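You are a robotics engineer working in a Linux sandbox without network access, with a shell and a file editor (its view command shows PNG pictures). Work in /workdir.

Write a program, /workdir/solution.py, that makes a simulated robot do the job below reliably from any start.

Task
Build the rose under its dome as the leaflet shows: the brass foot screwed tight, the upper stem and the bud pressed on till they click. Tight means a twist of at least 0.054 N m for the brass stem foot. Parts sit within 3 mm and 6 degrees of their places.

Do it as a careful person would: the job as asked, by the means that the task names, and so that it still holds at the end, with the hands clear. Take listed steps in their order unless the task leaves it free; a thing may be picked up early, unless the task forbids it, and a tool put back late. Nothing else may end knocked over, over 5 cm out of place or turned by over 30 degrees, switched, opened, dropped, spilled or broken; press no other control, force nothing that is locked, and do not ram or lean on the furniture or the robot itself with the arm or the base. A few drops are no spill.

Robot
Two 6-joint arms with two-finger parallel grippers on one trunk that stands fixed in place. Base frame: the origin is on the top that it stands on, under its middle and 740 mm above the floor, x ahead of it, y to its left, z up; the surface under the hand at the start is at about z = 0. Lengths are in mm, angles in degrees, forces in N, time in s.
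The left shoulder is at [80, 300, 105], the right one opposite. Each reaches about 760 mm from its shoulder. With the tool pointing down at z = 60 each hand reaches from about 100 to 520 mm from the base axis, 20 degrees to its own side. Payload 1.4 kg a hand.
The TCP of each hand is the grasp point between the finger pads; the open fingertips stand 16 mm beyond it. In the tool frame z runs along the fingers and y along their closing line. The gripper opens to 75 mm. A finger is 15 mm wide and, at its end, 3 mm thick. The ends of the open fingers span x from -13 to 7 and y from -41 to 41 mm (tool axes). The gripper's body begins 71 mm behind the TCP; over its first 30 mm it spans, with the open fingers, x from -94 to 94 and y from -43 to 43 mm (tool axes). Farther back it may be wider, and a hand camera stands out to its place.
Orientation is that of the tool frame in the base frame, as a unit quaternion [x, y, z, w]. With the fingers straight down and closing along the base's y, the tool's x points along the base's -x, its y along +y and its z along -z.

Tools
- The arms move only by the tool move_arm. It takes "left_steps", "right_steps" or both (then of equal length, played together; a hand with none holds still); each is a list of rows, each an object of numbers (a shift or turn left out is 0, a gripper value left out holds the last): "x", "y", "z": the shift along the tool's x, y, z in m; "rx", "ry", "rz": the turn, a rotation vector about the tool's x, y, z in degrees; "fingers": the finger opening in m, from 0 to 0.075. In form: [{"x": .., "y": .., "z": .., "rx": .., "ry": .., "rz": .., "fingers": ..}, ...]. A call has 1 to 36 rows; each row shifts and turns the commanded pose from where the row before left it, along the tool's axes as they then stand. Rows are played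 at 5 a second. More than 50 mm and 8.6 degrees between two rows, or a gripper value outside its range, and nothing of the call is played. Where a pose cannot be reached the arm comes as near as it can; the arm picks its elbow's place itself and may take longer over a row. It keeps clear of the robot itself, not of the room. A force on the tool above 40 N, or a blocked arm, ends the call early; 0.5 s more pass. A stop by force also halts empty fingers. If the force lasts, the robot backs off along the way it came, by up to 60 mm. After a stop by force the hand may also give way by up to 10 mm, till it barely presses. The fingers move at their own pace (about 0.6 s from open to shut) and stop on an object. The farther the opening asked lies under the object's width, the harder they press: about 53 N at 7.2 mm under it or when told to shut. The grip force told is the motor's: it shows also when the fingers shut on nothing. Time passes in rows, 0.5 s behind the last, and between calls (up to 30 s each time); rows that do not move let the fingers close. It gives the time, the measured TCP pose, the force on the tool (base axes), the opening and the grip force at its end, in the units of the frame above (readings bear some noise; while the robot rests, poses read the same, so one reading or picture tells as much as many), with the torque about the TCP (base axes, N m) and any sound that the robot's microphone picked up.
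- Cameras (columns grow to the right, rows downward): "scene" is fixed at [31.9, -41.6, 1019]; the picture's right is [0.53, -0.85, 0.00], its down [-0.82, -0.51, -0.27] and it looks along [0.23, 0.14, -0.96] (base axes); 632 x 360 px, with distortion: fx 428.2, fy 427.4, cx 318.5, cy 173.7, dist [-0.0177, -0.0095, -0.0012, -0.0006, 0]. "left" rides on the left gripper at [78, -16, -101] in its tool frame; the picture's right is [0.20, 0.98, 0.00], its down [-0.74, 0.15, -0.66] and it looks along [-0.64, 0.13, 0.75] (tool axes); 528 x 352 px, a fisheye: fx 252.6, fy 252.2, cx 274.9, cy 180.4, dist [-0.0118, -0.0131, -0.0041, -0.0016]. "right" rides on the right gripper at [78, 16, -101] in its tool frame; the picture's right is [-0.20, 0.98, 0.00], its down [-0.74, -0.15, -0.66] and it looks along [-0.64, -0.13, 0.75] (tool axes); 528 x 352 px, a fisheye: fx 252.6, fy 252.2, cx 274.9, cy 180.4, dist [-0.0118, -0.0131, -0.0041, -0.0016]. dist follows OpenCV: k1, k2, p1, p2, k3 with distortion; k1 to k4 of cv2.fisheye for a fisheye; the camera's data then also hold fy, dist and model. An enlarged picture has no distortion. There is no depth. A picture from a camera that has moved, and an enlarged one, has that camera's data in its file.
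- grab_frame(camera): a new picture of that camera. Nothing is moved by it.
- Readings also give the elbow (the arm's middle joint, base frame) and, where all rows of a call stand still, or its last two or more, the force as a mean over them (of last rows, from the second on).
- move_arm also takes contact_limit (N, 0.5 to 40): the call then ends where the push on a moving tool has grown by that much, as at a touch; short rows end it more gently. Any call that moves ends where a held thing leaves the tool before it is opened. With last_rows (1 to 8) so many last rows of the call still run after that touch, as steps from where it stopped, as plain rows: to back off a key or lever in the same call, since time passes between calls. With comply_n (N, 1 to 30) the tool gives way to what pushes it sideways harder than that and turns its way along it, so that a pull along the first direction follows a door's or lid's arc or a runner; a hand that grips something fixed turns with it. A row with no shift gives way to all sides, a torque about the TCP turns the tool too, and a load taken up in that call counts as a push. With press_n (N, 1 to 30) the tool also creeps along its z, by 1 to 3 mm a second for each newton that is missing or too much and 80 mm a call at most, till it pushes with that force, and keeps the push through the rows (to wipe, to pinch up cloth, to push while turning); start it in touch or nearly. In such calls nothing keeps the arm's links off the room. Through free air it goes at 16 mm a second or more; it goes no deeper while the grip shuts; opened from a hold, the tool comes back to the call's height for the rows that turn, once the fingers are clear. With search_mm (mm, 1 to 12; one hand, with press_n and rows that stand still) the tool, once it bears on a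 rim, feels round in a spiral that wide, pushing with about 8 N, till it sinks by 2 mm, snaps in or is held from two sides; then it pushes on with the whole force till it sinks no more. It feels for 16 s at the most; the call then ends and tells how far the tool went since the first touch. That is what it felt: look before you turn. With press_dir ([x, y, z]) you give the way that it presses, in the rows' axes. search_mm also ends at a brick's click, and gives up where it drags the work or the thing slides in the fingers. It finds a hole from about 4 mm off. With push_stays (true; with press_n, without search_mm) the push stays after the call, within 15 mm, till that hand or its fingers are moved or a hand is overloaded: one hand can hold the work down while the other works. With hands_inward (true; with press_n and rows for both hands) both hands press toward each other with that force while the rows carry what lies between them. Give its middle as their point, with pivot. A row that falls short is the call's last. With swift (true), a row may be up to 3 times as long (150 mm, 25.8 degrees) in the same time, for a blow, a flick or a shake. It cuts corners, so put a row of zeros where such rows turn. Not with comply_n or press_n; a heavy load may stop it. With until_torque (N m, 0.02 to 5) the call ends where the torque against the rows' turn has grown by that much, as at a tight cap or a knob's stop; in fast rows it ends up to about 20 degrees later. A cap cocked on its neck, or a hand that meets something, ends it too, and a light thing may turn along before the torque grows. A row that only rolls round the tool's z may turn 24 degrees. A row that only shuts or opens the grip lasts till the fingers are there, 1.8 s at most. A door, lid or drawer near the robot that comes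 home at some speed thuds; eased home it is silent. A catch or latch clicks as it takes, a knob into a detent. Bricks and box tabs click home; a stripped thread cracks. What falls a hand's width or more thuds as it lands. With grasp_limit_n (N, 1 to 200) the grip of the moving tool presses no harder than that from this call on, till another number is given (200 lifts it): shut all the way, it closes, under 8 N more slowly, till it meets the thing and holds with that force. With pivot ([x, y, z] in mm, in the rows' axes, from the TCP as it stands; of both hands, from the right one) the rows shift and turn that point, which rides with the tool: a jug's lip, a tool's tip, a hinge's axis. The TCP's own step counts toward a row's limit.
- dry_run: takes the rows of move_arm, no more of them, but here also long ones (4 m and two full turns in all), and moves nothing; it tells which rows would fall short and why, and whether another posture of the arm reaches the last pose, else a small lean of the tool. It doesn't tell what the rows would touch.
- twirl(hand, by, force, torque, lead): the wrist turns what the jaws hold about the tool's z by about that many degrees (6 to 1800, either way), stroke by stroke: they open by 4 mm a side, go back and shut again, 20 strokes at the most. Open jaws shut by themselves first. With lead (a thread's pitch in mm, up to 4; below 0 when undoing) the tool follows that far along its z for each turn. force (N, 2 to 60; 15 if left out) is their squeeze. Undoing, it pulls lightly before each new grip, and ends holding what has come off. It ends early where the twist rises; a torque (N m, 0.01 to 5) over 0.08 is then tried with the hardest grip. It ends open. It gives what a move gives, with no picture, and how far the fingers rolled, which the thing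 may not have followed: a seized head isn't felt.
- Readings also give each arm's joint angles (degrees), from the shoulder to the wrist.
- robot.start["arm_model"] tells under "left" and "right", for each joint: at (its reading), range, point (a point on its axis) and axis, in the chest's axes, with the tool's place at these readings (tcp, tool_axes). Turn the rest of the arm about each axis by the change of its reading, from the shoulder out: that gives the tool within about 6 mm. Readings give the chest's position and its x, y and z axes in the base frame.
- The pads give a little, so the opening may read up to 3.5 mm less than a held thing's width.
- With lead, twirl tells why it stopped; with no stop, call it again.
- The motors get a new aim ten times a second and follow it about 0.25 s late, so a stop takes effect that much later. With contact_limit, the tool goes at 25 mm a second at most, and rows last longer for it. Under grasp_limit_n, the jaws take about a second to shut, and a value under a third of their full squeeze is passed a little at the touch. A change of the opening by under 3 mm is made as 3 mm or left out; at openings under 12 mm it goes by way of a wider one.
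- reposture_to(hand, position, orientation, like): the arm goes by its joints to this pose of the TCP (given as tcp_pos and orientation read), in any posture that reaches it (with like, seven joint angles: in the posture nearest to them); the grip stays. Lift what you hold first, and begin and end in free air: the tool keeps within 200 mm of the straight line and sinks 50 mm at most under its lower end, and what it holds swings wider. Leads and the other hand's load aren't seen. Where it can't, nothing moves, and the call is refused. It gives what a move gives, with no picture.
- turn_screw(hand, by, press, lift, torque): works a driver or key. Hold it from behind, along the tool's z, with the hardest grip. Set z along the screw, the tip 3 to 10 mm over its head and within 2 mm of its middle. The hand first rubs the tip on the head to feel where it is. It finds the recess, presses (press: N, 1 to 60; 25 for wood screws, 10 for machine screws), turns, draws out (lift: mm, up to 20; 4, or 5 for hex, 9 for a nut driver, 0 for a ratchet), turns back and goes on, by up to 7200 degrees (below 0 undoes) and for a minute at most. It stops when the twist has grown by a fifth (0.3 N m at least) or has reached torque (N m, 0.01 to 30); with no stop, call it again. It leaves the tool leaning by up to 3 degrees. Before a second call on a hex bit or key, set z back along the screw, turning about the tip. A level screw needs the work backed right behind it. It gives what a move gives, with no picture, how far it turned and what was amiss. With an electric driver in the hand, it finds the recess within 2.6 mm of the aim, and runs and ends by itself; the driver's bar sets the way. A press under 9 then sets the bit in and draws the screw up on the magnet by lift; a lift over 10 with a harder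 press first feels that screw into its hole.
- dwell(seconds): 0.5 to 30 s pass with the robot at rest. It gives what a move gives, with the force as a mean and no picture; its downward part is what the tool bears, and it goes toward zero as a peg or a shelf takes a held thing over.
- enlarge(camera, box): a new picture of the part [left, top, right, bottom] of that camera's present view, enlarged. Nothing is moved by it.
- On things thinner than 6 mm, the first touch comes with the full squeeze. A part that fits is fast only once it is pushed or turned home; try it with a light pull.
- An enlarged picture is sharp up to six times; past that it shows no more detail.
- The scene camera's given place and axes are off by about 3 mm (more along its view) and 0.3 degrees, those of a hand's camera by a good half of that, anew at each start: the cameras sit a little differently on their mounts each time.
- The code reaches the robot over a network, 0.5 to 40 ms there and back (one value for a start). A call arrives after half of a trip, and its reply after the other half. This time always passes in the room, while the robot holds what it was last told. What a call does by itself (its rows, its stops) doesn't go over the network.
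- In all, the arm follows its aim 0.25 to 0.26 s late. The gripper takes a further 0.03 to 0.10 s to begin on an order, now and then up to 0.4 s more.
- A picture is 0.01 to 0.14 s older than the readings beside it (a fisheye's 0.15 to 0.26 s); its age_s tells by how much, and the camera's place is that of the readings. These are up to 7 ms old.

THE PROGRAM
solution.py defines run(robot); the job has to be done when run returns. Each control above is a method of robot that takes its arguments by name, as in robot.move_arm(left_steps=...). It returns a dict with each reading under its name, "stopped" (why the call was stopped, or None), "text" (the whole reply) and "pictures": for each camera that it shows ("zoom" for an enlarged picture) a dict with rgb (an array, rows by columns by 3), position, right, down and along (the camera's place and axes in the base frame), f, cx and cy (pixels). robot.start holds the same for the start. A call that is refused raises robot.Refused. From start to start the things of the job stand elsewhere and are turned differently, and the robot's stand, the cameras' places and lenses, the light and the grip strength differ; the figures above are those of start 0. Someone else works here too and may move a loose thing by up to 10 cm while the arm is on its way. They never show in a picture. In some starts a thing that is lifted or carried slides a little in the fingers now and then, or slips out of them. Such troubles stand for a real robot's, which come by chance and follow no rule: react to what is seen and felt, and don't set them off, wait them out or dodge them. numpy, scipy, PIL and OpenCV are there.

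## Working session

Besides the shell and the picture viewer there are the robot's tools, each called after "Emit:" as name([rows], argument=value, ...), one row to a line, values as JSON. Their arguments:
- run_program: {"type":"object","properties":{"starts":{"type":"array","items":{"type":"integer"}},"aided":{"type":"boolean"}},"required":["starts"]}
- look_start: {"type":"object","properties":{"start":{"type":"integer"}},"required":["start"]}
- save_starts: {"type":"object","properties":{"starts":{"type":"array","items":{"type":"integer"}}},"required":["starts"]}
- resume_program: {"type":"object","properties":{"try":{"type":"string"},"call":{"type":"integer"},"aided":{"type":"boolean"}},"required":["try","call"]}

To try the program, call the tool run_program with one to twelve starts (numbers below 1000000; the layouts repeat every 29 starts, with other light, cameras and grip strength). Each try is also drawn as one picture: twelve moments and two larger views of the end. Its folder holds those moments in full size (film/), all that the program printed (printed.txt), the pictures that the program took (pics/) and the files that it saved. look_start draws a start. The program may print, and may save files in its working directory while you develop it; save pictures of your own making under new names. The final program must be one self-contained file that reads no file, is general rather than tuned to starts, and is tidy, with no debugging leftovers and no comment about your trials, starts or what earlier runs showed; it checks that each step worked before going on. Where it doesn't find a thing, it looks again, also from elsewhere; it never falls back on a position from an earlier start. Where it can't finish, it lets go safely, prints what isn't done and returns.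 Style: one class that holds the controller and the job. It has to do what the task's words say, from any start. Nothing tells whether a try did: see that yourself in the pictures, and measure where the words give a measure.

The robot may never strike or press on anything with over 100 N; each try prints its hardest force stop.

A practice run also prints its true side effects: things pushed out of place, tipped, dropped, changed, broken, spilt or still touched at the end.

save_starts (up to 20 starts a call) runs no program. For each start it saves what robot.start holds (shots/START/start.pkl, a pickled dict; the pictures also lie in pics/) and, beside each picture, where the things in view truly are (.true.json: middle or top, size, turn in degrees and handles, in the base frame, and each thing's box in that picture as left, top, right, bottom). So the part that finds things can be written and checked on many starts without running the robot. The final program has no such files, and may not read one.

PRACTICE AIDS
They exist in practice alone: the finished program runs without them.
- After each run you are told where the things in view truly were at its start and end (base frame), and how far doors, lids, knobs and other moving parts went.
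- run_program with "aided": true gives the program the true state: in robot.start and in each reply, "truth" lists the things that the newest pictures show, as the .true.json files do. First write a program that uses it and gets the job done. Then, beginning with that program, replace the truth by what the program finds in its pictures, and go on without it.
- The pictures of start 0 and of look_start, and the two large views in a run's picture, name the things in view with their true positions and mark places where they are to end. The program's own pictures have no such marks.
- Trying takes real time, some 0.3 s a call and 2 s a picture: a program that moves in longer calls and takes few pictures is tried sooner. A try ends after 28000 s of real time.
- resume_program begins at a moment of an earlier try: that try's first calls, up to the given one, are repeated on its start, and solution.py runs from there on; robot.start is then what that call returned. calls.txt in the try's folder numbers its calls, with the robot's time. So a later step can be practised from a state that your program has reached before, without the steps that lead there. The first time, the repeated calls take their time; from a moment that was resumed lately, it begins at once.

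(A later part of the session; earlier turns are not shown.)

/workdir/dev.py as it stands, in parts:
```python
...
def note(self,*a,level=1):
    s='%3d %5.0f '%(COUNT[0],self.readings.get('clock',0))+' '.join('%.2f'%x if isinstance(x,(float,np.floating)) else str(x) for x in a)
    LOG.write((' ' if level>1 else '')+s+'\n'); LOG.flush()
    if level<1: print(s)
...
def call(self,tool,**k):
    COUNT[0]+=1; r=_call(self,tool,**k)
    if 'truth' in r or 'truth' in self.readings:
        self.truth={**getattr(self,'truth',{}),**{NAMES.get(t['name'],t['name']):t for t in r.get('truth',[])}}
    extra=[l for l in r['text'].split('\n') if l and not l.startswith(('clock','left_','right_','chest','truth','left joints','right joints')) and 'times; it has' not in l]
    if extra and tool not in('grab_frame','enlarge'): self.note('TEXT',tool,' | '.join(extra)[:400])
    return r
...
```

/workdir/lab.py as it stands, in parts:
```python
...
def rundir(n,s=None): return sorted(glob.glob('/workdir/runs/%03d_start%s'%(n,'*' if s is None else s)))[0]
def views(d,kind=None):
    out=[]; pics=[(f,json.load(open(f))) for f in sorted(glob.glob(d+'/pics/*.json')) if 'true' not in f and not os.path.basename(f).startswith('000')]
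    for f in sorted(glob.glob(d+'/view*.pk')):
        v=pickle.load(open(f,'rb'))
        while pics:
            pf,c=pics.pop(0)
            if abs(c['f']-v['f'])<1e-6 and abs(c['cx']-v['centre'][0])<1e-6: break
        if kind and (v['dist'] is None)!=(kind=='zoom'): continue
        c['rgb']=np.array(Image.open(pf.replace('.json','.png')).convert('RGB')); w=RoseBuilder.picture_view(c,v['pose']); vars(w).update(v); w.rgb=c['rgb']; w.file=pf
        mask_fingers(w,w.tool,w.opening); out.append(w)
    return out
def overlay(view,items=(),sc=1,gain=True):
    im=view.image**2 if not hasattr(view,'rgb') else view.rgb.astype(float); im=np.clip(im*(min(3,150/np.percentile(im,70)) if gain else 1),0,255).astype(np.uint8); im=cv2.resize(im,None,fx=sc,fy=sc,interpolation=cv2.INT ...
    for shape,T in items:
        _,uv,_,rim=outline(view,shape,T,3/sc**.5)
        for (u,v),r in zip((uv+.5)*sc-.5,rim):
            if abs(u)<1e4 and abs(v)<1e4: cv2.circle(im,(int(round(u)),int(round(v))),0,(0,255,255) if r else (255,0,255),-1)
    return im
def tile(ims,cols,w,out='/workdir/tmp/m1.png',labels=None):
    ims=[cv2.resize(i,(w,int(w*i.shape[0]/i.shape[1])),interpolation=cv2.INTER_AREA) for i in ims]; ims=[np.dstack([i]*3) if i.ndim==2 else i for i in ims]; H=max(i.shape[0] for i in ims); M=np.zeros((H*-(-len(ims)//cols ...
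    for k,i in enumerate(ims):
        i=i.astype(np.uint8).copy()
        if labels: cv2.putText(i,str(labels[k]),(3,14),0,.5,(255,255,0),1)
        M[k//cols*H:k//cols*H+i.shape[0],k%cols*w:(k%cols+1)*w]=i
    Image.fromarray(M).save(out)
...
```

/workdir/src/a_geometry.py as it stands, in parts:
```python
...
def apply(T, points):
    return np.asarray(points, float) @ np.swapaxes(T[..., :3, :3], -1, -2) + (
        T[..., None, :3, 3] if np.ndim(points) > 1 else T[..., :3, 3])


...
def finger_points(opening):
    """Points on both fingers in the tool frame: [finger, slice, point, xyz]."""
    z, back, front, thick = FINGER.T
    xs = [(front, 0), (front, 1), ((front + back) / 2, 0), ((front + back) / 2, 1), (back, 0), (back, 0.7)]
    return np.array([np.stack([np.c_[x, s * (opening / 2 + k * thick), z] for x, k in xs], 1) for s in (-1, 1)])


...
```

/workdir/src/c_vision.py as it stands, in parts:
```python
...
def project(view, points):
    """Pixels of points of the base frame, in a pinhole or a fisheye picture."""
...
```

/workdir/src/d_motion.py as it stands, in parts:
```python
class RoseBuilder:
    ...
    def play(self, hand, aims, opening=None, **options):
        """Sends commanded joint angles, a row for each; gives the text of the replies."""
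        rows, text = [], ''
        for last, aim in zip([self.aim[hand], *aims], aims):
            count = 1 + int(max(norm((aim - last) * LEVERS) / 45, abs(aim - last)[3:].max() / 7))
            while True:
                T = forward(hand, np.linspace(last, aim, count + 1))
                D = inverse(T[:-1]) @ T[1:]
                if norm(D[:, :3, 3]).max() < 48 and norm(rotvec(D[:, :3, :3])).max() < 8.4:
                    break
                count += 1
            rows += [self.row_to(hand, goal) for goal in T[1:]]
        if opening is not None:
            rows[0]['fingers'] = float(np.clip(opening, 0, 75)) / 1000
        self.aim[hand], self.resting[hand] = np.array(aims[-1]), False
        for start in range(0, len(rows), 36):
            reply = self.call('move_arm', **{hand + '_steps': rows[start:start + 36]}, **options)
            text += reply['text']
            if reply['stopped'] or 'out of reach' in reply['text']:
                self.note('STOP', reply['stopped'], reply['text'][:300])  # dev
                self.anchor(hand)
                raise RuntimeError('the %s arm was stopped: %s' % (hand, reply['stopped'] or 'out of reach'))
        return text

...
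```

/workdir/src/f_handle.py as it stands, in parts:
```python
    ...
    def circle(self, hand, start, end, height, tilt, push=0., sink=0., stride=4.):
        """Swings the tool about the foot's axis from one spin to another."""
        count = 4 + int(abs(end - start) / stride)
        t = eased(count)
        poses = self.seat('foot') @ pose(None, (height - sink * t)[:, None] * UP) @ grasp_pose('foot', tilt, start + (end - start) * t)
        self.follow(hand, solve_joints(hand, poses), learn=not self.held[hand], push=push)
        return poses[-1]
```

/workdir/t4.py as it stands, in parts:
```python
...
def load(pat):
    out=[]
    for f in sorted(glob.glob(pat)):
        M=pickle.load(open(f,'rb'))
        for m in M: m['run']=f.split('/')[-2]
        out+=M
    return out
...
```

Emit:
run_program(starts=[29,31,32,33,35,36,37,39,40,41,42,43], aided=true)

```text
start 29: the program ran to its end; ended at 278 s after 94 calls; force stops 0; side effects: none; picture: runs/039_start29/film.png
truly, at the start (base frame, mm): round plinth middle [214.0, 5.0, 32.0], turned -9.0 degrees; moss ring middle [219.0, 240.0, 15.0], turned -91.0 degrees; leaf trio middle [254.0, 365.0, 16.0], turned 70.0 degrees; petal cup middle [332.0, 130.0, 23.0], turned -9.0 degrees; clear dome middle [360.0, -33.0, 100.0], turned -91.0 degrees; brass stem foot middle [359.0, 42.0, 16.0], turned -19.0 degrees; upper stem middle [305.0, -162.0, 18.0], turned 19.0 degrees; inner bud middle [426.0, 236.0, 29.0], turned 8.0 degrees; rose dome leaflet middle [571.0, 118.0, 133.0], turned -90.0 degrees; rose dome board middle [291.0, 103.0, 9.0], turned -91.0 degrees; kraft stock box middle [638.0, 454.0, 23.0], turned -88.0 degrees; kraft stock box middle [638.0, 546.0, 23.0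], turned -94.0 degrees; kraft stock box middle [638.0, 638.0, 23.0], turned -87.0 degrees
truly, at the end (base frame, mm): round plinth middle [214.0, 5.0, 32.0], turned -9.0 degrees; moss ring middle [219.0, 240.0, 15.0], turned -91.0 degrees; leaf trio middle [254.0, 365.0, 16.0], turned 70.0 degrees; petal cup middle [332.0, 130.0, 23.0], turned -9.0 degrees; clear dome middle [360.0, -33.0, 100.0], turned -91.0 degrees; brass stem foot middle [359.0, 42.0, 16.0], turned -19.0 degrees; upper stem middle [305.0, -162.0, 18.0], turned 19.0 degrees; inner bud middle [426.0, 236.0, 29.0], turned 8.0 degrees; rose dome board middle [291.0, 103.0, 9.0], turned -91.0 degrees; rose dome leaflet middle [571.0, 118.0, 133.0], turned -90.0 degrees
 60   156 8 [214.46   1.63   9.  ] [214.0, 5.0, 32.0]
 94   278 [215.56   2.27   9.  ] [214.0, 5.0, 32.0]

start 31: the program ran to its end; ended at 241 s after 89 calls; force stops 0; side effects: none; picture: runs/039_start31/film.png
truly, at the start (base frame, mm): round plinth middle [290.0, 72.0, 32.0], turned 90.0 degrees; moss ring middle [317.0, 198.0, 15.0], turned 24.0 degrees; leaf trio middle [342.0, 292.0, 16.0], turned -113.0 degrees; petal cup middle [411.0, 194.0, 23.0], turned -121.0 degrees; clear dome middle [413.0, -80.0, 100.0], turned -89.0 degrees; brass stem foot middle [263.0, -43.0, 16.0], turned 131.0 degrees; upper stem middle [165.0, -26.0, 8.0], turned -170.0 degrees; inner bud middle [291.0, 427.0, 20.0], turned 55.0 degrees; rose dome board middle [340.0, 55.0, 9.0], turned -89.0 degrees; rose dome leaflet middle [628.0, 102.0, 133.0], turned -90.0 degrees; kraft stock box middle [688.0, 404.0, 23.0], turned -88.0 degrees; kraft stock box middle [688.0, 496.0, 23.0], turned -94.0 degrees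; kraft stock box middle [688.0, 588.0, 23.0], turned -87.0 degrees
truly, at the end (base frame, mm): round plinth middle [290.0, 72.0, 32.0], turned 90.0 degrees; moss ring middle [317.0, 198.0, 15.0], turned 24.0 degrees; leaf trio middle [342.0, 292.0, 16.0], turned -113.0 degrees; petal cup middle [411.0, 194.0, 23.0], turned -121.0 degrees; clear dome middle [413.0, -80.0, 100.0], turned -89.0 degrees; brass stem foot middle [263.0, -43.0, 16.0], turned 131.0 degrees; upper stem middle [165.0, -26.0, 8.0], turned -170.0 degrees; inner bud middle [291.0, 427.0, 20.0], turned 55.0 degrees; rose dome board middle [340.0, 55.0, 9.0], turned -89.0 degrees; rose dome leaflet middle [628.0, 102.0, 133.0], turned -90.0 degrees
 56   130 9 [292.02  72.63   9.  ] [290.0, 72.0, 32.0]
 89   241 [292.05  72.23   9.  ] [290.0, 72.0, 32.0]

start 32: the program ran to its end; ended at 241 s after 90 calls; force stops 1, the hardest at 40 N; side effects: none; picture: runs/039_start32/film.png
truly, at the start (base frame, mm): round plinth middle [274.0, 12.0, 32.0], turned -87.0 degrees; moss ring middle [221.0, 144.0, 15.0], turned -87.0 degrees; leaf trio middle [252.0, 292.0, 16.0], turned 117.0 degrees; petal cup middle [305.0, 141.0, 23.0], turned 29.0 degrees; clear dome middle [365.0, -128.0, 100.0], turned -17.0 degrees; brass stem foot middle [376.0, -17.0, 16.0], turned -25.0 degrees; upper stem middle [239.0, -234.0, 18.0], turned -18.0 degrees; inner bud middle [407.0, 165.0, 29.0], turned -147.0 degrees; kraft stock box middle [638.0, 354.0, 23.0], turned -88.0 degrees; kraft stock box middle [638.0, 446.0, 23.0], turned -94.0 degrees; rose dome board middle [304.0, 14.0, 9.0], turned -87.0 degrees; rose dome leaflet middle [570.0, 0.0, 133.0], turned -90.0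 degrees; kraft stock box middle [638.0, 538.0, 23.0], turned -87.0 degrees
truly, at the end (base frame, mm): round plinth middle [274.0, 12.0, 32.0], turned -87.0 degrees; moss ring middle [221.0, 144.0, 15.0], turned -87.0 degrees; leaf trio middle [252.0, 292.0, 16.0], turned 117.0 degrees; petal cup middle [305.0, 141.0, 23.0], turned 29.0 degrees; clear dome middle [292.0, -172.0, 100.0], turned 0.0 degrees; brass stem foot middle [375.0, -20.0, 16.0], turned -95.0 degrees; upper stem middle [239.0, -234.0, 18.0], turned -18.0 degrees; inner bud middle [407.0, 165.0, 29.0], turned -147.0 degrees; rose dome board middle [304.0, 14.0, 9.0], turned -87.0 degrees; rose dome leaflet middle [570.0, 0.0, 133.0], turned -90.0 degrees; kraft stock box middle [638.0, 354.0, 23.0], turned -88.0 degrees
 58   137 10 [271.17  18.2    9.  ] [274.0, 12.0, 32.0]
Traceback (most recent call last):
  File "solution.py", line 1355, in run
    b.look_at(h,c,(280,340) if n=='dome' else (170,230),(20,50) if n=='dome' else (50,85)); b.take(h,c,130 if n=='dome' else 60); tags[COUNT[0]]=n
    ~~~~~~~~~^^^^^^^^^^^^^^^^^^^^^^^^^^^^^^^^^^^^^^^^^^^^^^^^^^^^^^^^^^^^^^^^^^^^^^^^^^^^^
  File "solution.py", line 955, in look_at
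    return self.run_route(hand, corners)
           ~~~~~~~~~~~~~~^^^^^^^^^^^^^^^
  File "solution.py", line 831, in run_route
    self.follow(hand, path, opening)
    ~~~~~~~~~~~^^^^^^^^^^^^^^^^^^^^^
  File "solution.py", line 1321, in follow
    dirs=self.lead(hand,path)[1]; q0=self.links(hand); r=_follow(self,hand,path,*a,**k)
                                                         ~~~~~~~^^^^^^^^^^^^^^^^^^^^^^^
  File "solution.py", line 805, in follow
    text = self.play(hand, aims, opening)
  File "solution.py", line 770, in play
    raise RuntimeError('the %s arm was stopped: %s' % (hand, reply['stopped'] or 'out of reach'))
RuntimeError: the right arm was stopped: stopped in row 20 (right hand): the force on the tool passed its limit at 40 N (the readings are from after the stop); the commanded pose is now the measured one

start 33: the program ran to its end; ended at 241 s after 89 calls; force stops 0; side effects: none; picture: runs/039_start33/film.png
truly, at the start (base frame, mm): round plinth middle [310.0, -50.0, 32.0], turned -90.0 degrees; moss ring middle [265.0, 85.0, 15.0], turned -90.0 degrees; leaf trio middle [304.0, 196.0, 16.0], turned -71.0 degrees; petal cup middle [397.0, 73.0, 23.0], turned -45.0 degrees; clear dome middle [412.0, -185.0, 100.0], turned -90.0 degrees; brass stem foot middle [291.0, -136.0, 16.0], turned 97.0 degrees; inner bud middle [474.0, 150.0, 29.0], turned 80.0 degrees; rose dome leaflet middle [597.0, -123.0, 133.0], turned -92.0 degrees; rose dome board middle [340.0, -50.0, 9.0], turned -90.0 degrees; kraft stock box middle [688.0, 304.0, 23.0], turned -88.0 degrees; kraft stock box middle [688.0, 396.0, 23.0], turned -94.0 degrees
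truly, at the end (base frame, mm): round plinth middle [310.0, -50.0, 32.0], turned -90.0 degrees; moss ring middle [265.0, 85.0, 15.0], turned -90.0 degrees; leaf trio middle [337.0, 139.0, 16.0], turned -74.0 degrees; petal cup middle [397.0, 73.0, 23.0], turned -45.0 degrees; clear dome middle [412.0, -185.0, 100.0], turned -90.0 degrees; brass stem foot middle [291.0, -136.0, 16.0], turned 97.0 degrees; upper stem middle [180.0, -62.0, 8.0], turned -160.0 degrees; inner bud middle [474.0, 150.0, 29.0], turned 80.0 degrees; rose dome board middle [340.0, -50.0, 9.0], turned -90.0 degrees; rose dome leaflet middle [597.0, -123.0, 133.0], turned -92.0 degrees
 57   130 10 [304.11 -51.31   9.  ] [310.0, -50.0, 32.0]
 89   240 [301.4  -50.43   9.  ] [310.0, -50.0, 32.0]

start 35: the program ran to its end; ended at 233 s after 90 calls; force stops 0; side effects: none; picture: runs/039_start35/film.png
truly, at the start (base frame, mm): round plinth middle [262.0, -93.0, 32.0], turned -180.0 degrees; moss ring middle [279.0, 51.0, 15.0], turned 114.0 degrees; leaf trio middle [239.0, 285.0, 7.0], turned 168.0 degrees; petal cup middle [404.0, 99.0, 23.0], turned 105.0 degrees; clear dome middle [402.0, -142.0, 100.0], turned 168.0 degrees; brass stem foot middle [294.0, -180.0, 16.0], turned 27.0 degrees; upper stem middle [206.0, -233.0, 18.0], turned 104.0 degrees; inner bud middle [196.0, 65.0, 29.0], turned -87.0 degrees; rose dome board middle [326.0, -47.0, 9.0], turned -92.0 degrees; kraft stock box middle [688.0, 304.0, 23.0], turned -88.0 degrees; rose dome leaflet middle [602.0, -44.0, 133.0], turned -88.0 degrees; kraft stock box middle [688.0, 396.0, 23.0], turned -94.0 degrees
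truly, at the end (base frame, mm): round plinth middle [262.0, -93.0, 32.0], turned -180.0 degrees; moss ring middle [279.0, 51.0, 15.0], turned 114.0 degrees; leaf trio middle [239.0, 285.0, 7.0], turned 168.0 degrees; petal cup middle [404.0, 99.0, 23.0], turned 105.0 degrees; clear dome middle [371.0, -224.0, 100.0], turned 166.0 degrees; brass stem foot middle [295.0, -182.0, 16.0], turned -42.0 degrees; upper stem middle [206.0, -233.0, 18.0], turned 104.0 degrees; inner bud middle [196.0, 65.0, 29.0], turned -87.0 degrees; rose dome board middle [326.0, -47.0, 9.0], turned -92.0 degrees
 57   129 9 [267.22 -93.16   9.  ] [262.0, -93.0, 32.0]
 90   233 [264.39 -92.18   9.  ] [262.0, -93.0, 32.0]

start 36: the program ran to its end; ended at 247 s after 90 calls; force stops 0; side effects: none; picture: runs/039_start36/film.png
truly, at the start (base frame, mm): round plinth middle [310.0, -50.0, 32.0], turned -90.0 degrees; moss ring middle [265.0, 85.0, 15.0], turned -90.0 degrees; leaf trio middle [485.0, 159.0, 8.0], turned -87.0 degrees; petal cup middle [361.0, 61.0, 23.0], turned -176.0 degrees; clear dome middle [345.0, -199.0, 100.0], turned 18.0 degrees; brass stem foot middle [406.0, -16.0, 16.0], turned -67.0 degrees; upper stem middle [177.0, -176.0, 8.0], turned -65.0 degrees; inner bud middle [381.0, 254.0, 29.0], turned 97.0 degrees; rose dome board middle [340.0, -50.0, 9.0], turned -90.0 degrees; rose dome leaflet middle [621.0, -85.0, 133.0], turned -90.0 degrees; kraft stock box middle [688.0, 304.0, 23.0], turned -88.0 degrees; kraft stock box middle [688.0, 396.0, 23.0], turned -94.0 degrees; kraft stock box middle [688.0, 488.0, 23.0], turned -87.0 degrees
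truly, at the end (base frame, mm): round plinth middle [310.0, -50.0, 32.0], turned -90.0 degrees; moss ring middle [265.0, 85.0, 15.0], turned -90.0 degrees; leaf trio middle [485.0, 159.0, 8.0], turned -87.0 degrees; petal cup middle [361.0, 61.0, 23.0], turned -176.0 degrees; clear dome middle [345.0, -199.0, 100.0], turned 18.0 degrees; brass stem foot middle [406.0, -16.0, 16.0], turned -67.0 degrees; upper stem middle [177.0, -176.0, 8.0], turned -65.0 degrees; inner bud middle [381.0, 254.0, 29.0], turned 97.0 degrees; rose dome board middle [340.0, -50.0, 9.0], turned -90.0 degrees; rose dome leaflet middle [621.0, -85.0, 133.0], turned -90.0 degrees
 56   131 9 [306.79 -43.98   9.  ] [310.0, -50.0, 32.0]
 90   247 [305.19 -42.88   9.  ] [310.0, -50.0, 32.0]

start 37: the program ran to its end; ended at 245 s after 91 calls; force stops 0; side effects: none; picture: runs/039_start37/film.png
truly, at the start (base frame, mm): round plinth middle [262.0, -2.0, 32.0], turned -88.0 degrees; moss ring middle [214.0, 132.0, 15.0], turned -88.0 degrees; leaf trio middle [331.0, 242.0, 17.0], turned -23.0 degrees; petal cup middle [324.0, 135.0, 23.0], turned -88.0 degrees; clear dome middle [357.0, -149.0, 100.0], turned 44.0 degrees; brass stem foot middle [227.0, -140.0, 16.0], turned -177.0 degrees; inner bud middle [408.0, 156.0, 29.0], turned -83.0 degrees; kraft stock box middle [638.0, 354.0, 23.0], turned -88.0 degrees; rose dome leaflet middle [568.0, -67.0, 133.0], turned -90.0 degrees; kraft stock box middle [638.0, 446.0, 23.0], turned -94.0 degrees; rose dome board middle [292.0, -1.0, 9.0], turned -88.0 degrees; kraft stock box middle [638.0, 538.0, 23.0], turned -87.0 degrees
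truly, at the end (base frame, mm): round plinth middle [262.0, -2.0, 32.0], turned -88.0 degrees; moss ring middle [214.0, 132.0, 15.0], turned -88.0 degrees; leaf trio middle [331.0, 242.0, 17.0], turned -23.0 degrees; petal cup middle [324.0, 135.0, 23.0], turned -88.0 degrees; clear dome middle [357.0, -149.0, 100.0], turned 44.0 degrees; brass stem foot middle [227.0, -140.0, 16.0], turned -177.0 degrees; upper stem middle [150.0, -213.0, 10.0], turned 146.0 degrees; inner bud middle [408.0, 156.0, 29.0], turned -83.0 degrees; rose dome board middle [292.0, -1.0, 9.0], turned -88.0 degrees; rose dome leaflet middle [568.0, -67.0, 133.0], turned -90.0 degrees; kraft stock box middle [638.0, 354.0, 23.0], turned -88.0 degrees
 57   137 10 [261.41 -10.51   9.  ] [262.0, -2.0, 32.0]
 91   245 [263.06 -11.7    9.  ] [262.0, -2.0, 32.0]

start 39: the program ran to its end; ended at 241 s after 89 calls; force stops 0; side effects: none; picture: runs/039_start39/film.png
truly, at the start (base frame, mm): round plinth middle [295.0, 51.0, 32.0], turned -88.0 degrees; moss ring middle [266.0, 206.0, 15.0], turned 152.0 degrees; leaf trio middle [387.0, 440.0, 7.0], turned 70.0 degrees; petal cup middle [384.0, 166.0, 23.0], turned -171.0 degrees; clear dome middle [401.0, -81.0, 100.0], turned -88.0 degrees; brass stem foot middle [308.0, -72.0, 16.0], turned -141.0 degrees; upper stem middle [240.0, -197.0, 18.0], turned 165.0 degrees; inner bud middle [290.0, 387.0, 20.0], turned -93.0 degrees; rose dome board middle [325.0, 52.0, 9.0], turned -88.0 degrees; kraft stock box middle [688.0, 404.0, 23.0], turned -88.0 degrees; rose dome leaflet middle [594.0, 14.0, 133.0], turned -91.0 degrees; kraft stock box middle [688.0, 496.0, 23.0], turned -94.0 degrees; kraft stock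 box middle [688.0, 588.0, 23.0], turned -87.0 degrees
truly, at the end (base frame, mm): round plinth middle [295.0, 51.0, 32.0], turned -88.0 degrees; moss ring middle [266.0, 206.0, 15.0], turned 152.0 degrees; leaf trio middle [387.0, 440.0, 7.0], turned 70.0 degrees; petal cup middle [384.0, 166.0, 23.0], turned -171.0 degrees; clear dome middle [401.0, -81.0, 100.0], turned -88.0 degrees; brass stem foot middle [308.0, -72.0, 16.0], turned -141.0 degrees; upper stem middle [240.0, -197.0, 18.0], turned 165.0 degrees; inner bud middle [290.0, 387.0, 20.0], turned -93.0 degrees; rose dome board middle [325.0, 52.0, 9.0], turned -88.0 degrees
 56   127 10 [308.92  52.57   9.  ] [295.0, 51.0, 32.0]
 89   241 [306.15  52.29   9.  ] [295.0, 51.0, 32.0]

start 40: the program ran to its end; ended at 267 s after 94 calls; force stops 0; side effects: none; picture: runs/039_start40/film.png
truly, at the start (base frame, mm): round plinth middle [394.0, 18.0, 32.0], turned -101.0 degrees; moss ring middle [278.0, 149.0, 15.0], turned -97.0 degrees; leaf trio middle [383.0, 233.0, 16.0], turned -7.0 degrees; petal cup middle [369.0, 154.0, 23.0], turned -5.0 degrees; clear dome middle [391.0, -138.0, 100.0], turned -97.0 degrees; brass stem foot middle [278.0, 16.0, 16.0], turned -127.0 degrees; upper stem middle [192.0, -128.0, 18.0], turned -25.0 degrees; inner bud middle [473.0, 179.0, 29.0], turned 63.0 degrees; kraft stock box middle [688.0, 354.0, 23.0], turned -88.0 degrees; rose dome board middle [336.0, 5.0, 9.0], turned -97.0 degrees; kraft stock box middle [688.0, 446.0, 23.0], turned -94.0 degrees; rose dome leaflet middle [620.0, 0.0, 133.0], turned -90.0 degrees; kraft stock box middle [688.0, 538.0, 23.0], turned -87.0 degrees
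truly, at the end (base frame, mm): round plinth middle [394.0, 18.0, 32.0], turned -101.0 degrees; moss ring middle [306.0, 234.0, 15.0], turned -97.0 degrees; leaf trio middle [383.0, 233.0, 16.0], turned -7.0 degrees; petal cup middle [369.0, 154.0, 23.0], turned -5.0 degrees; clear dome middle [391.0, -138.0, 100.0], turned -97.0 degrees; brass stem foot middle [278.0, 16.0, 16.0], turned -127.0 degrees; upper stem middle [192.0, -128.0, 18.0], turned -25.0 degrees; inner bud middle [473.0, 179.0, 29.0], turned 63.0 degrees; rose dome board middle [336.0, 5.0, 9.0], turned -97.0 degrees
 59   142 10 [396.81  28.28   9.  ] [394.0, 18.0, 32.0]
 94   267 [396.11  27.05   9.  ] [394.0, 18.0, 32.0]

start 41: the program ran to its end; ended at 240 s after 91 calls; force stops 0; side effects: none; picture: runs/039_start41/film.png
truly, at the start (base frame, mm): round plinth middle [305.0, -32.0, 32.0], turned -91.0 degrees; moss ring middle [262.0, 103.0, 15.0], turned -91.0 degrees; leaf trio middle [314.0, 212.0, 16.0], turned -148.0 degrees; petal cup middle [372.0, 102.0, 23.0], turned -91.0 degrees; clear dome middle [405.0, -169.0, 100.0], turned -91.0 degrees; brass stem foot middle [417.0, -76.0, 16.0], turned -16.0 degrees; inner bud middle [409.0, 340.0, 20.0], turned 13.0 degrees; rose dome board middle [335.0, -33.0, 9.0], turned -91.0 degrees; kraft stock box middle [688.0, 304.0, 23.0], turned -88.0 degrees; rose dome leaflet middle [613.0, -51.0, 133.0], turned -94.0 degrees; kraft stock box middle [688.0, 396.0, 23.0], turned -94.0 degrees
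truly, at the end (base frame, mm): round plinth middle [305.0, -32.0, 32.0], turned -91.0 degrees; moss ring middle [262.0, 103.0, 15.0], turned -91.0 degrees; leaf trio middle [314.0, 212.0, 16.0], turned -148.0 degrees; petal cup middle [372.0, 102.0, 23.0], turned -91.0 degrees; clear dome middle [405.0, -169.0, 100.0], turned -91.0 degrees; brass stem foot middle [417.0, -76.0, 16.0], turned -16.0 degrees; upper stem middle [186.0, -215.0, 11.0], turned 109.0 degrees; inner bud middle [409.0, 340.0, 20.0], turned 13.0 degrees; rose dome board middle [335.0, -33.0, 9.0], turned -91.0 degrees
 57   126 10 [318.03 -27.77   9.  ] [305.0, -32.0, 32.0]
 91   240 [314.07 -27.92   9.  ] [305.0, -32.0, 32.0]

start 42: the program ran to its end; ended at 215 s after 80 calls; force stops 0; side effects: none; picture: runs/039_start42/film.png
truly, at the start (base frame, mm): round plinth middle [319.0, -140.0, 32.0], turned -97.0 degrees; moss ring middle [264.0, -1.0, 15.0], turned -93.0 degrees; leaf trio middle [356.0, 182.0, 9.0], turned -87.0 degrees; petal cup middle [401.0, -23.0, 23.0], turned 81.0 degrees; clear dome middle [399.0, -273.0, 100.0], turned -83.0 degrees; brass stem foot middle [314.0, -254.0, 16.0], turned -90.0 degrees; upper stem middle [221.0, -175.0, 18.0], turned 107.0 degrees; inner bud middle [405.0, 91.0, 29.0], turned -93.0 degrees; rose dome board middle [331.0, -140.0, 9.0], turned -93.0 degrees; kraft stock box middle [688.0, 296.0, 23.0], turned -94.0 degrees; kraft stock box middle [688.0, 204.0, 23.0], turned -88.0 degrees; kraft stock box middle [688.0, 388.0, 23.0], turned -87.0 degrees; rose dome leaflet middle [626.0, -135.0, 133.0], turned -90.0 degrees
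truly, at the end (base frame, mm): round plinth middle [319.0, -140.0, 32.0], turned -97.0 degrees; moss ring middle [264.0, -1.0, 15.0], turned -93.0 degrees; leaf trio middle [356.0, 182.0, 9.0], turned -87.0 degrees; petal cup middle [401.0, -23.0, 23.0], turned 81.0 degrees; clear dome middle [399.0, -273.0, 100.0], turned -83.0 degrees; brass stem foot middle [314.0, -254.0, 16.0], turned -90.0 degrees; upper stem middle [221.0, -175.0, 18.0], turned 107.0 degrees; inner bud middle [405.0, 91.0, 29.0], turned -93.0 degrees; rose dome board middle [331.0, -140.0, 9.0], turned -93.0 degrees; rose dome leaflet middle [626.0, -135.0, 133.0], turned -90.0 degrees
 57   135 8 [ 325.96 -141.77    9.  ] [319.0, -140.0, 32.0]
Traceback (most recent call last):
  File "solution.py", line 1351, in run
    b.study_plinth(h,3,(160,230))
    ~~~~~~~~~~~~~~^^^^^^^^^^^^^^^
  File "solution.py", line 1044, in study_plinth
    self.look_at(hand, apply(self.things['plinth'], [0, 0, 20]), distance, unlike=known)
    ~~~~~~~~~~~~^^^^^^^^^^^^^^^^^^^^^^^^^^^^^^^^^^^^^^^^^^^^^^^^^^^^^^^^^^^^^^^^^^^^^^^^
  File "solution.py", line 955, in look_at
    return self.run_route(hand, corners)
           ~~~~~~~~~~~~~~^^^^^^^^^^^^^^^
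  File "solution.py", line 831, in run_route
    self.follow(hand, path, opening)
    ~~~~~~~~~~~^^^^^^^^^^^^^^^^^^^^^
  File "solution.py", line 1321, in follow
    dirs=self.lead(hand,path)[1]; q0=self.links(hand); r=_follow(self,hand,path,*a,**k)
                                                         ~~~~~~~^^^^^^^^^^^^^^^^^^^^^^^
  File "solution.py", line 805, in follow
    text = self.play(hand, aims, opening)
  File "solution.py", line 769, in play
    self.anchor(hand)
    ~~~~~~~~~~~^^^^^^
  File "solution.py", line 737, in anchor
    self.call('reposture_to', hand=hand, position=position.tolist(), orientation=orientation.tolist(),
    ~~~~~~~~~^^^^^^^^^^^^^^^^^^^^^^^^^^^^^^^^^^^^^^^^^^^^^^^^^^^^^^^^^^^^^^^^^^^^^^^^^^^^^^^^^^^^^^^^^
  File "solution.py", line 1288, in call
    COUNT[0]+=1; r=_call(self,tool,**k)
                   ~~~~~^^^^^^^^^^^^^^^
  File "solution.py", line 581, in call
    reply = getattr(self.robot, tool)(**arguments)
Refused: it found no way there; nothing moved

start 43: the program ran to its end; ended at 243 s after 91 calls; force stops 0; side effects: none; picture: runs/039_start43/film.png
truly, at the start (base frame, mm): round plinth middle [260.0, 50.0, 32.0], turned -90.0 degrees; moss ring middle [215.0, 185.0, 15.0], turned -90.0 degrees; leaf trio middle [271.0, 288.0, 16.0], turned 64.0 degrees; petal cup middle [290.0, 167.0, 23.0], turned 83.0 degrees; clear dome middle [362.0, -85.0, 100.0], turned -90.0 degrees; brass stem foot middle [286.0, -95.0, 16.0], turned 126.0 degrees; upper stem middle [274.0, -175.0, 17.0], turned 112.0 degrees; inner bud middle [357.0, 348.0, 29.0], turned -149.0 degrees; kraft stock box middle [638.0, 404.0, 23.0], turned -88.0 degrees; rose dome board middle [290.0, 50.0, 9.0], turned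 -90.0 degrees; rose dome leaflet middle [571.0, 51.0, 133.0], turned -91.0 degrees; kraft stock box middle [638.0, 496.0, 23.0], turned -94.0 degrees; kraft stock box middle [638.0, 588.0, 23.0], turned -87.0 degrees
truly, at the end (base frame, mm): round plinth middle [260.0, 50.0, 32.0], turned -90.0 degrees; moss ring middle [215.0, 185.0, 15.0], turned -90.0 degrees; leaf trio middle [271.0, 288.0, 16.0], turned 64.0 degrees; petal cup middle [290.0, 167.0, 23.0], turned 83.0 degrees; clear dome middle [362.0, -85.0, 100.0], turned -90.0 degrees; brass stem foot middle [286.0, -95.0, 16.0], turned 126.0 degrees; upper stem middle [274.0, -175.0, 17.0], turned 112.0 degrees; inner bud middle [357.0, 348.0, 29.0], turned -149.0 degrees; rose dome board middle [290.0, 50.0, 9.0], turned -90.0 degrees; rose dome leaflet middle [571.0, 51.0, 133.0], turned -91.0 degrees
 60   146 9 [251.34  46.19   9.  ] [260.0, 50.0, 32.0]
 91   243 [251.33  46.06   9.  ] [260.0, 50.0, 32.0]
```

```bash
cd /workdir
for s in 32 42; do grep -v "ring\|calibration" runs/039_start$s/dev.log | tail -7 | cut -c1-520; done; cat > tmp/a.py <<'E'
exec(open('/workdir/lab.py').read())
for s,n in ((32,'dome'),(35,'dome'),(33,'leaf'),(40,'moss')):
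    last=None
    for f in sorted(glob.glob(rundir(39,s)+'/view*.pk')):
        v=pickle.load(open(f,'rb')); c=v['truth'].get(n,{}).get('centre')
        if c!=last: print(s,n,v['call'],c,v['hand'],v['tool'][:3,3],prev if last else ''); last=c
        prev=(v['call'],v['hand'],v['tool'][:3,3])
E
python tmp/a.py
```

```text
left_ft_force: [0.5, -0.4, 0.1]
left_moment: [-0.01, 0.03, 0.02]
left_grip_width: 30.0
left_gripper_force: 0.0
left_joint angles: [-0.4, -20.0, 0.0, 89.3, 82.9, 89.9, -0.1]
left_elbow: [-10.0, 299.0, 353.
 90   242 TEXT reposture_to stops so far: 1, the hardest at 40 N
left_orientation: [-0.003, 0.973, 0.002, 0.233]
left_ft_force: [-1.4, 0.7, 0.6]
left_moment: [-0.03, -0.1, -0.04]
left_grip_width: 29.9
left_gripper_force: 0.1
left_joint angles: [0.0, -20.0, 0.0, 90.0, 83.1, 90.3, 0.3]
left_elbow: [-10.1, 300.1, 353.
32 dome 10 [365.0, -128.0, 100.0] left [268.22 299.6  258.92] 
32 dome 86 [309.0, -113.0, 100.0] right [257.72 -85.36 229.98] (84, 'right', array([245.  ,  66.78,  77.58]))
35 dome 10 [402.0, -142.0, 100.0] left [271.1  299.9  259.03] 
35 dome 87 [371.0, -225.0, 100.0] right [ 299.06 -231.7   133.11] (85, 'right', array([ 329.13, -220.37,  239.35]))
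35 dome 89 [371.0, -224.0, 100.0] right [ 242.93 -254.3    88.64] (87, 'right', array([ 299.06, -231.7 ,  133.11]))
33 leaf 10 [304.0, 196.0, 16.0] left [269.81 300.5  256.45] 
33 leaf 70 [337.0, 139.0, 16.0] left [267.51 208.58  84.08] (68, 'left', array([237.42,  82.33, 120.57]))
40 moss 10 [278.0, 149.0, 15.0] left [269.63 300.05 258.47] 
40 moss 74 [306.0, 234.0, 15.0] left [321.33 202.76  49.73] (72, 'left', array([272.57, 133.21,  89.14]))
```

View /workdir/runs/039_start32/film.png

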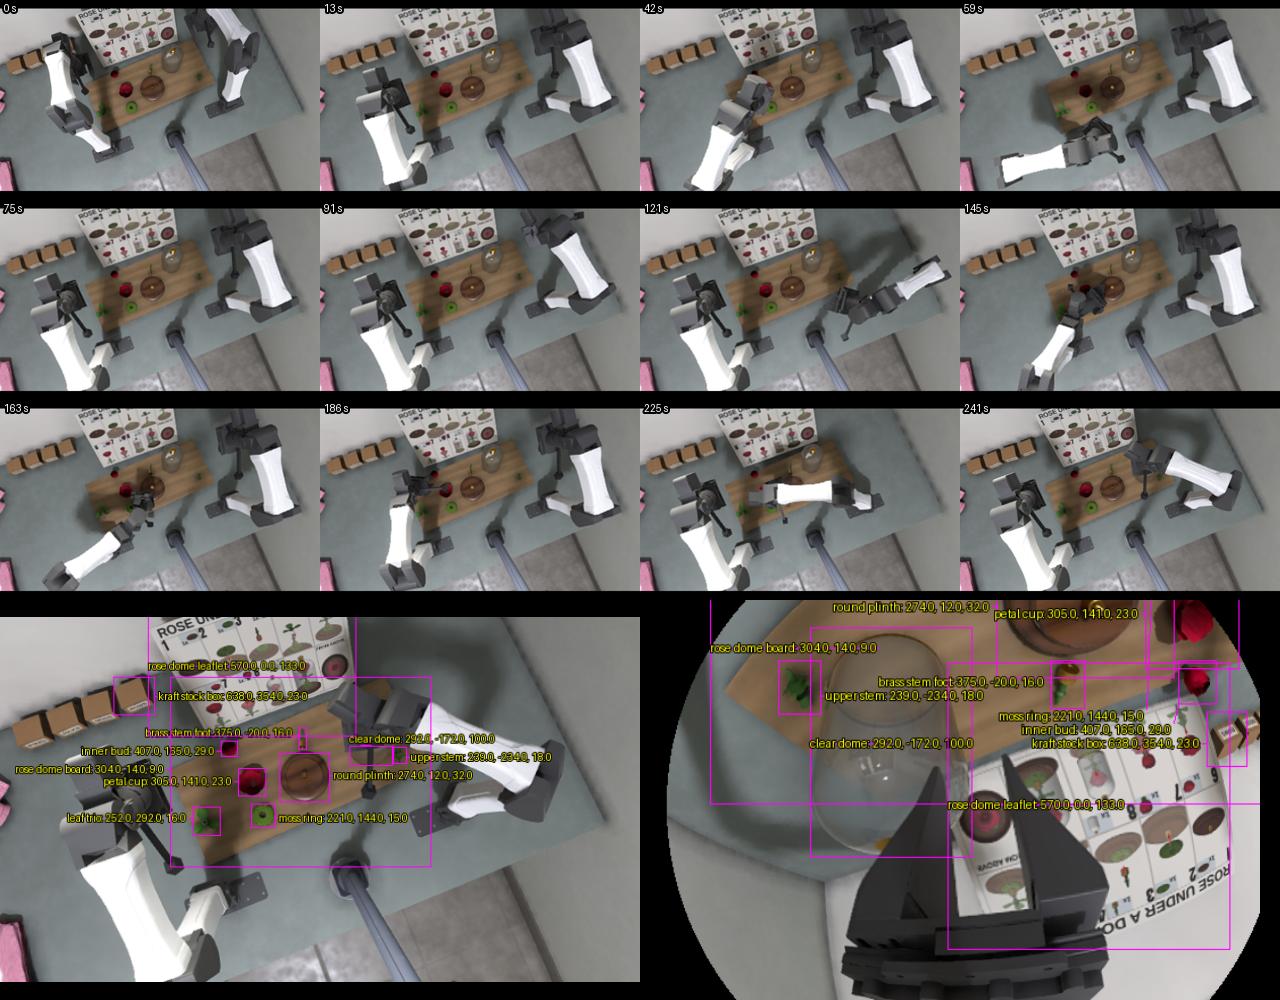

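```bash
cd /workdir; grep -n "STOP" -A22 runs/039_start42/dev.log | cut -c1-900 | tail -50; tail -3 runs/039_start42/calls.txt | cut -c1-300; python - <<'E'
import pickle,numpy as np
np.set_printoptions(precision=1,suppress=True)
M=pickle.load(open('/workdir/runs/039_start42/moves.pk','rb'))
for m in M[-2:]: print(m['hand'],m['call'],m['goal'],m['links'])
E
```

```text
29: 79   215 STOP None clock: 214.9
30-left_tcp_pos: [268.7, 300.6, 259.1]
31-left_orientation: [-0.003, 0.973, 0.002, 0.233]
32-left_ft_force: [-1.4, 0.7, 0.6]
33-left_moment: [-0.03, -0.1, -0.04]
34-left_grip_width: 29.9
35-left_gripper_force: 0.1
36-left_joint angles: [0.0, -20.0, 0.0, 90.0, 83.1, 90.3, 0.3]
37-left_elbow: [-10.1, 300.1, 353.
77 208.5 s move_arm
78 208.6 s enlarge
79 214.9 s move_arm
right 74 [ 54.2 -68.6 167.9  21.1 109.  -73.1] [ 53.7 -68.8 167.6  21.6 108.8 -73.4]
right 77 [ 61.1 -47.1 158.6  27.3 132.8 111.3] [ 61.6 -47.  158.4  27.4 132.8 111.6]
```

```bash
cd /workdir; python - <<'E'
s=open('dev.py').read()
s=s.replace("""if l and not l.startswith(('clock','left_','right_','chest','truth','left joints','right joints')) and""","""if l and l.split(':')[0] not in self.readings and not l.startswith(('clock','chest','truth','left joints','right joints')) and""")
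open('dev.py','w').write(s)
s=open('src/d_motion.py').read()
s=s.replace("self.note('STOP', reply['stopped'], reply['text'][:300])  # dev","self.note('STOP', hand, reply['stopped'], self.read[hand], 'aim', self.aim[hand], level=0)  # dev")
open('src/d_motion.py','w').write(s)
s=open('lab.py').read()
s+='''
S39=(29,31,32,33,35,36,37,39,40,41,42,43)
def tagged39(s,name):
    d=rundir(39,s); tags=pickle.load(open(d+'/tags.pk','rb')); return [v for v in views(d,'zoom',[c for c,t in tags.items() if t==name])]
'''
s=s.replace("def views(d,kind=None):","def views(d,kind=None,calls=None):").replace("        if kind and (v['dist'] is None)!=(kind=='zoom'): continue\n","        if kind and (v['dist'] is None)!=(kind=='zoom') or calls is not None and v['call'] not in calls: continue\n")
open('lab.py','w').write(s)
E
cat > tmp/a.py <<'E'
exec(open('/workdir/lab.py').read())
ims=[]
for s in S39[:3]:
    for n in ('finger75','finger10'):
        for v in tagged39(s,n):
            im=overlay(v)
            for p in project(v,apply(v.tool,finger_points(v.opening).reshape(-1,3))): cv2.circle(im,tuple(np.round(p).astype(int).tolist()),1,(255,0,0),-1)
            ims.append(im); print(s,v.hand,v.opening,v.f,v.centre)
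tile(ims,4,480)
E
python tmp/a.py
```

```text
29 left 75.0 610.6 [262.  319.7]
29 right 75.0 612.5 [265.2 315. ]
29 left 10.4 611.3 [262.  318.2]
29 right 10.4 612.5 [265.2 315. ]
31 left 75.0 616.7 [260.3 313.9]
31 right 74.7 616.3 [263.5 315.4]
31 left 10.4 616.7 [260.3 313.9]
31 right 9.1 616.3 [263.5 315.4]
32 left 74.9 616.3 [269.8 317. ]
32 right 74.9 612.5 [268.1 315.2]
32 left 9.0 616.3 [269.8 317. ]
32 right 10.1 612.5 [268.1 315.2]
```

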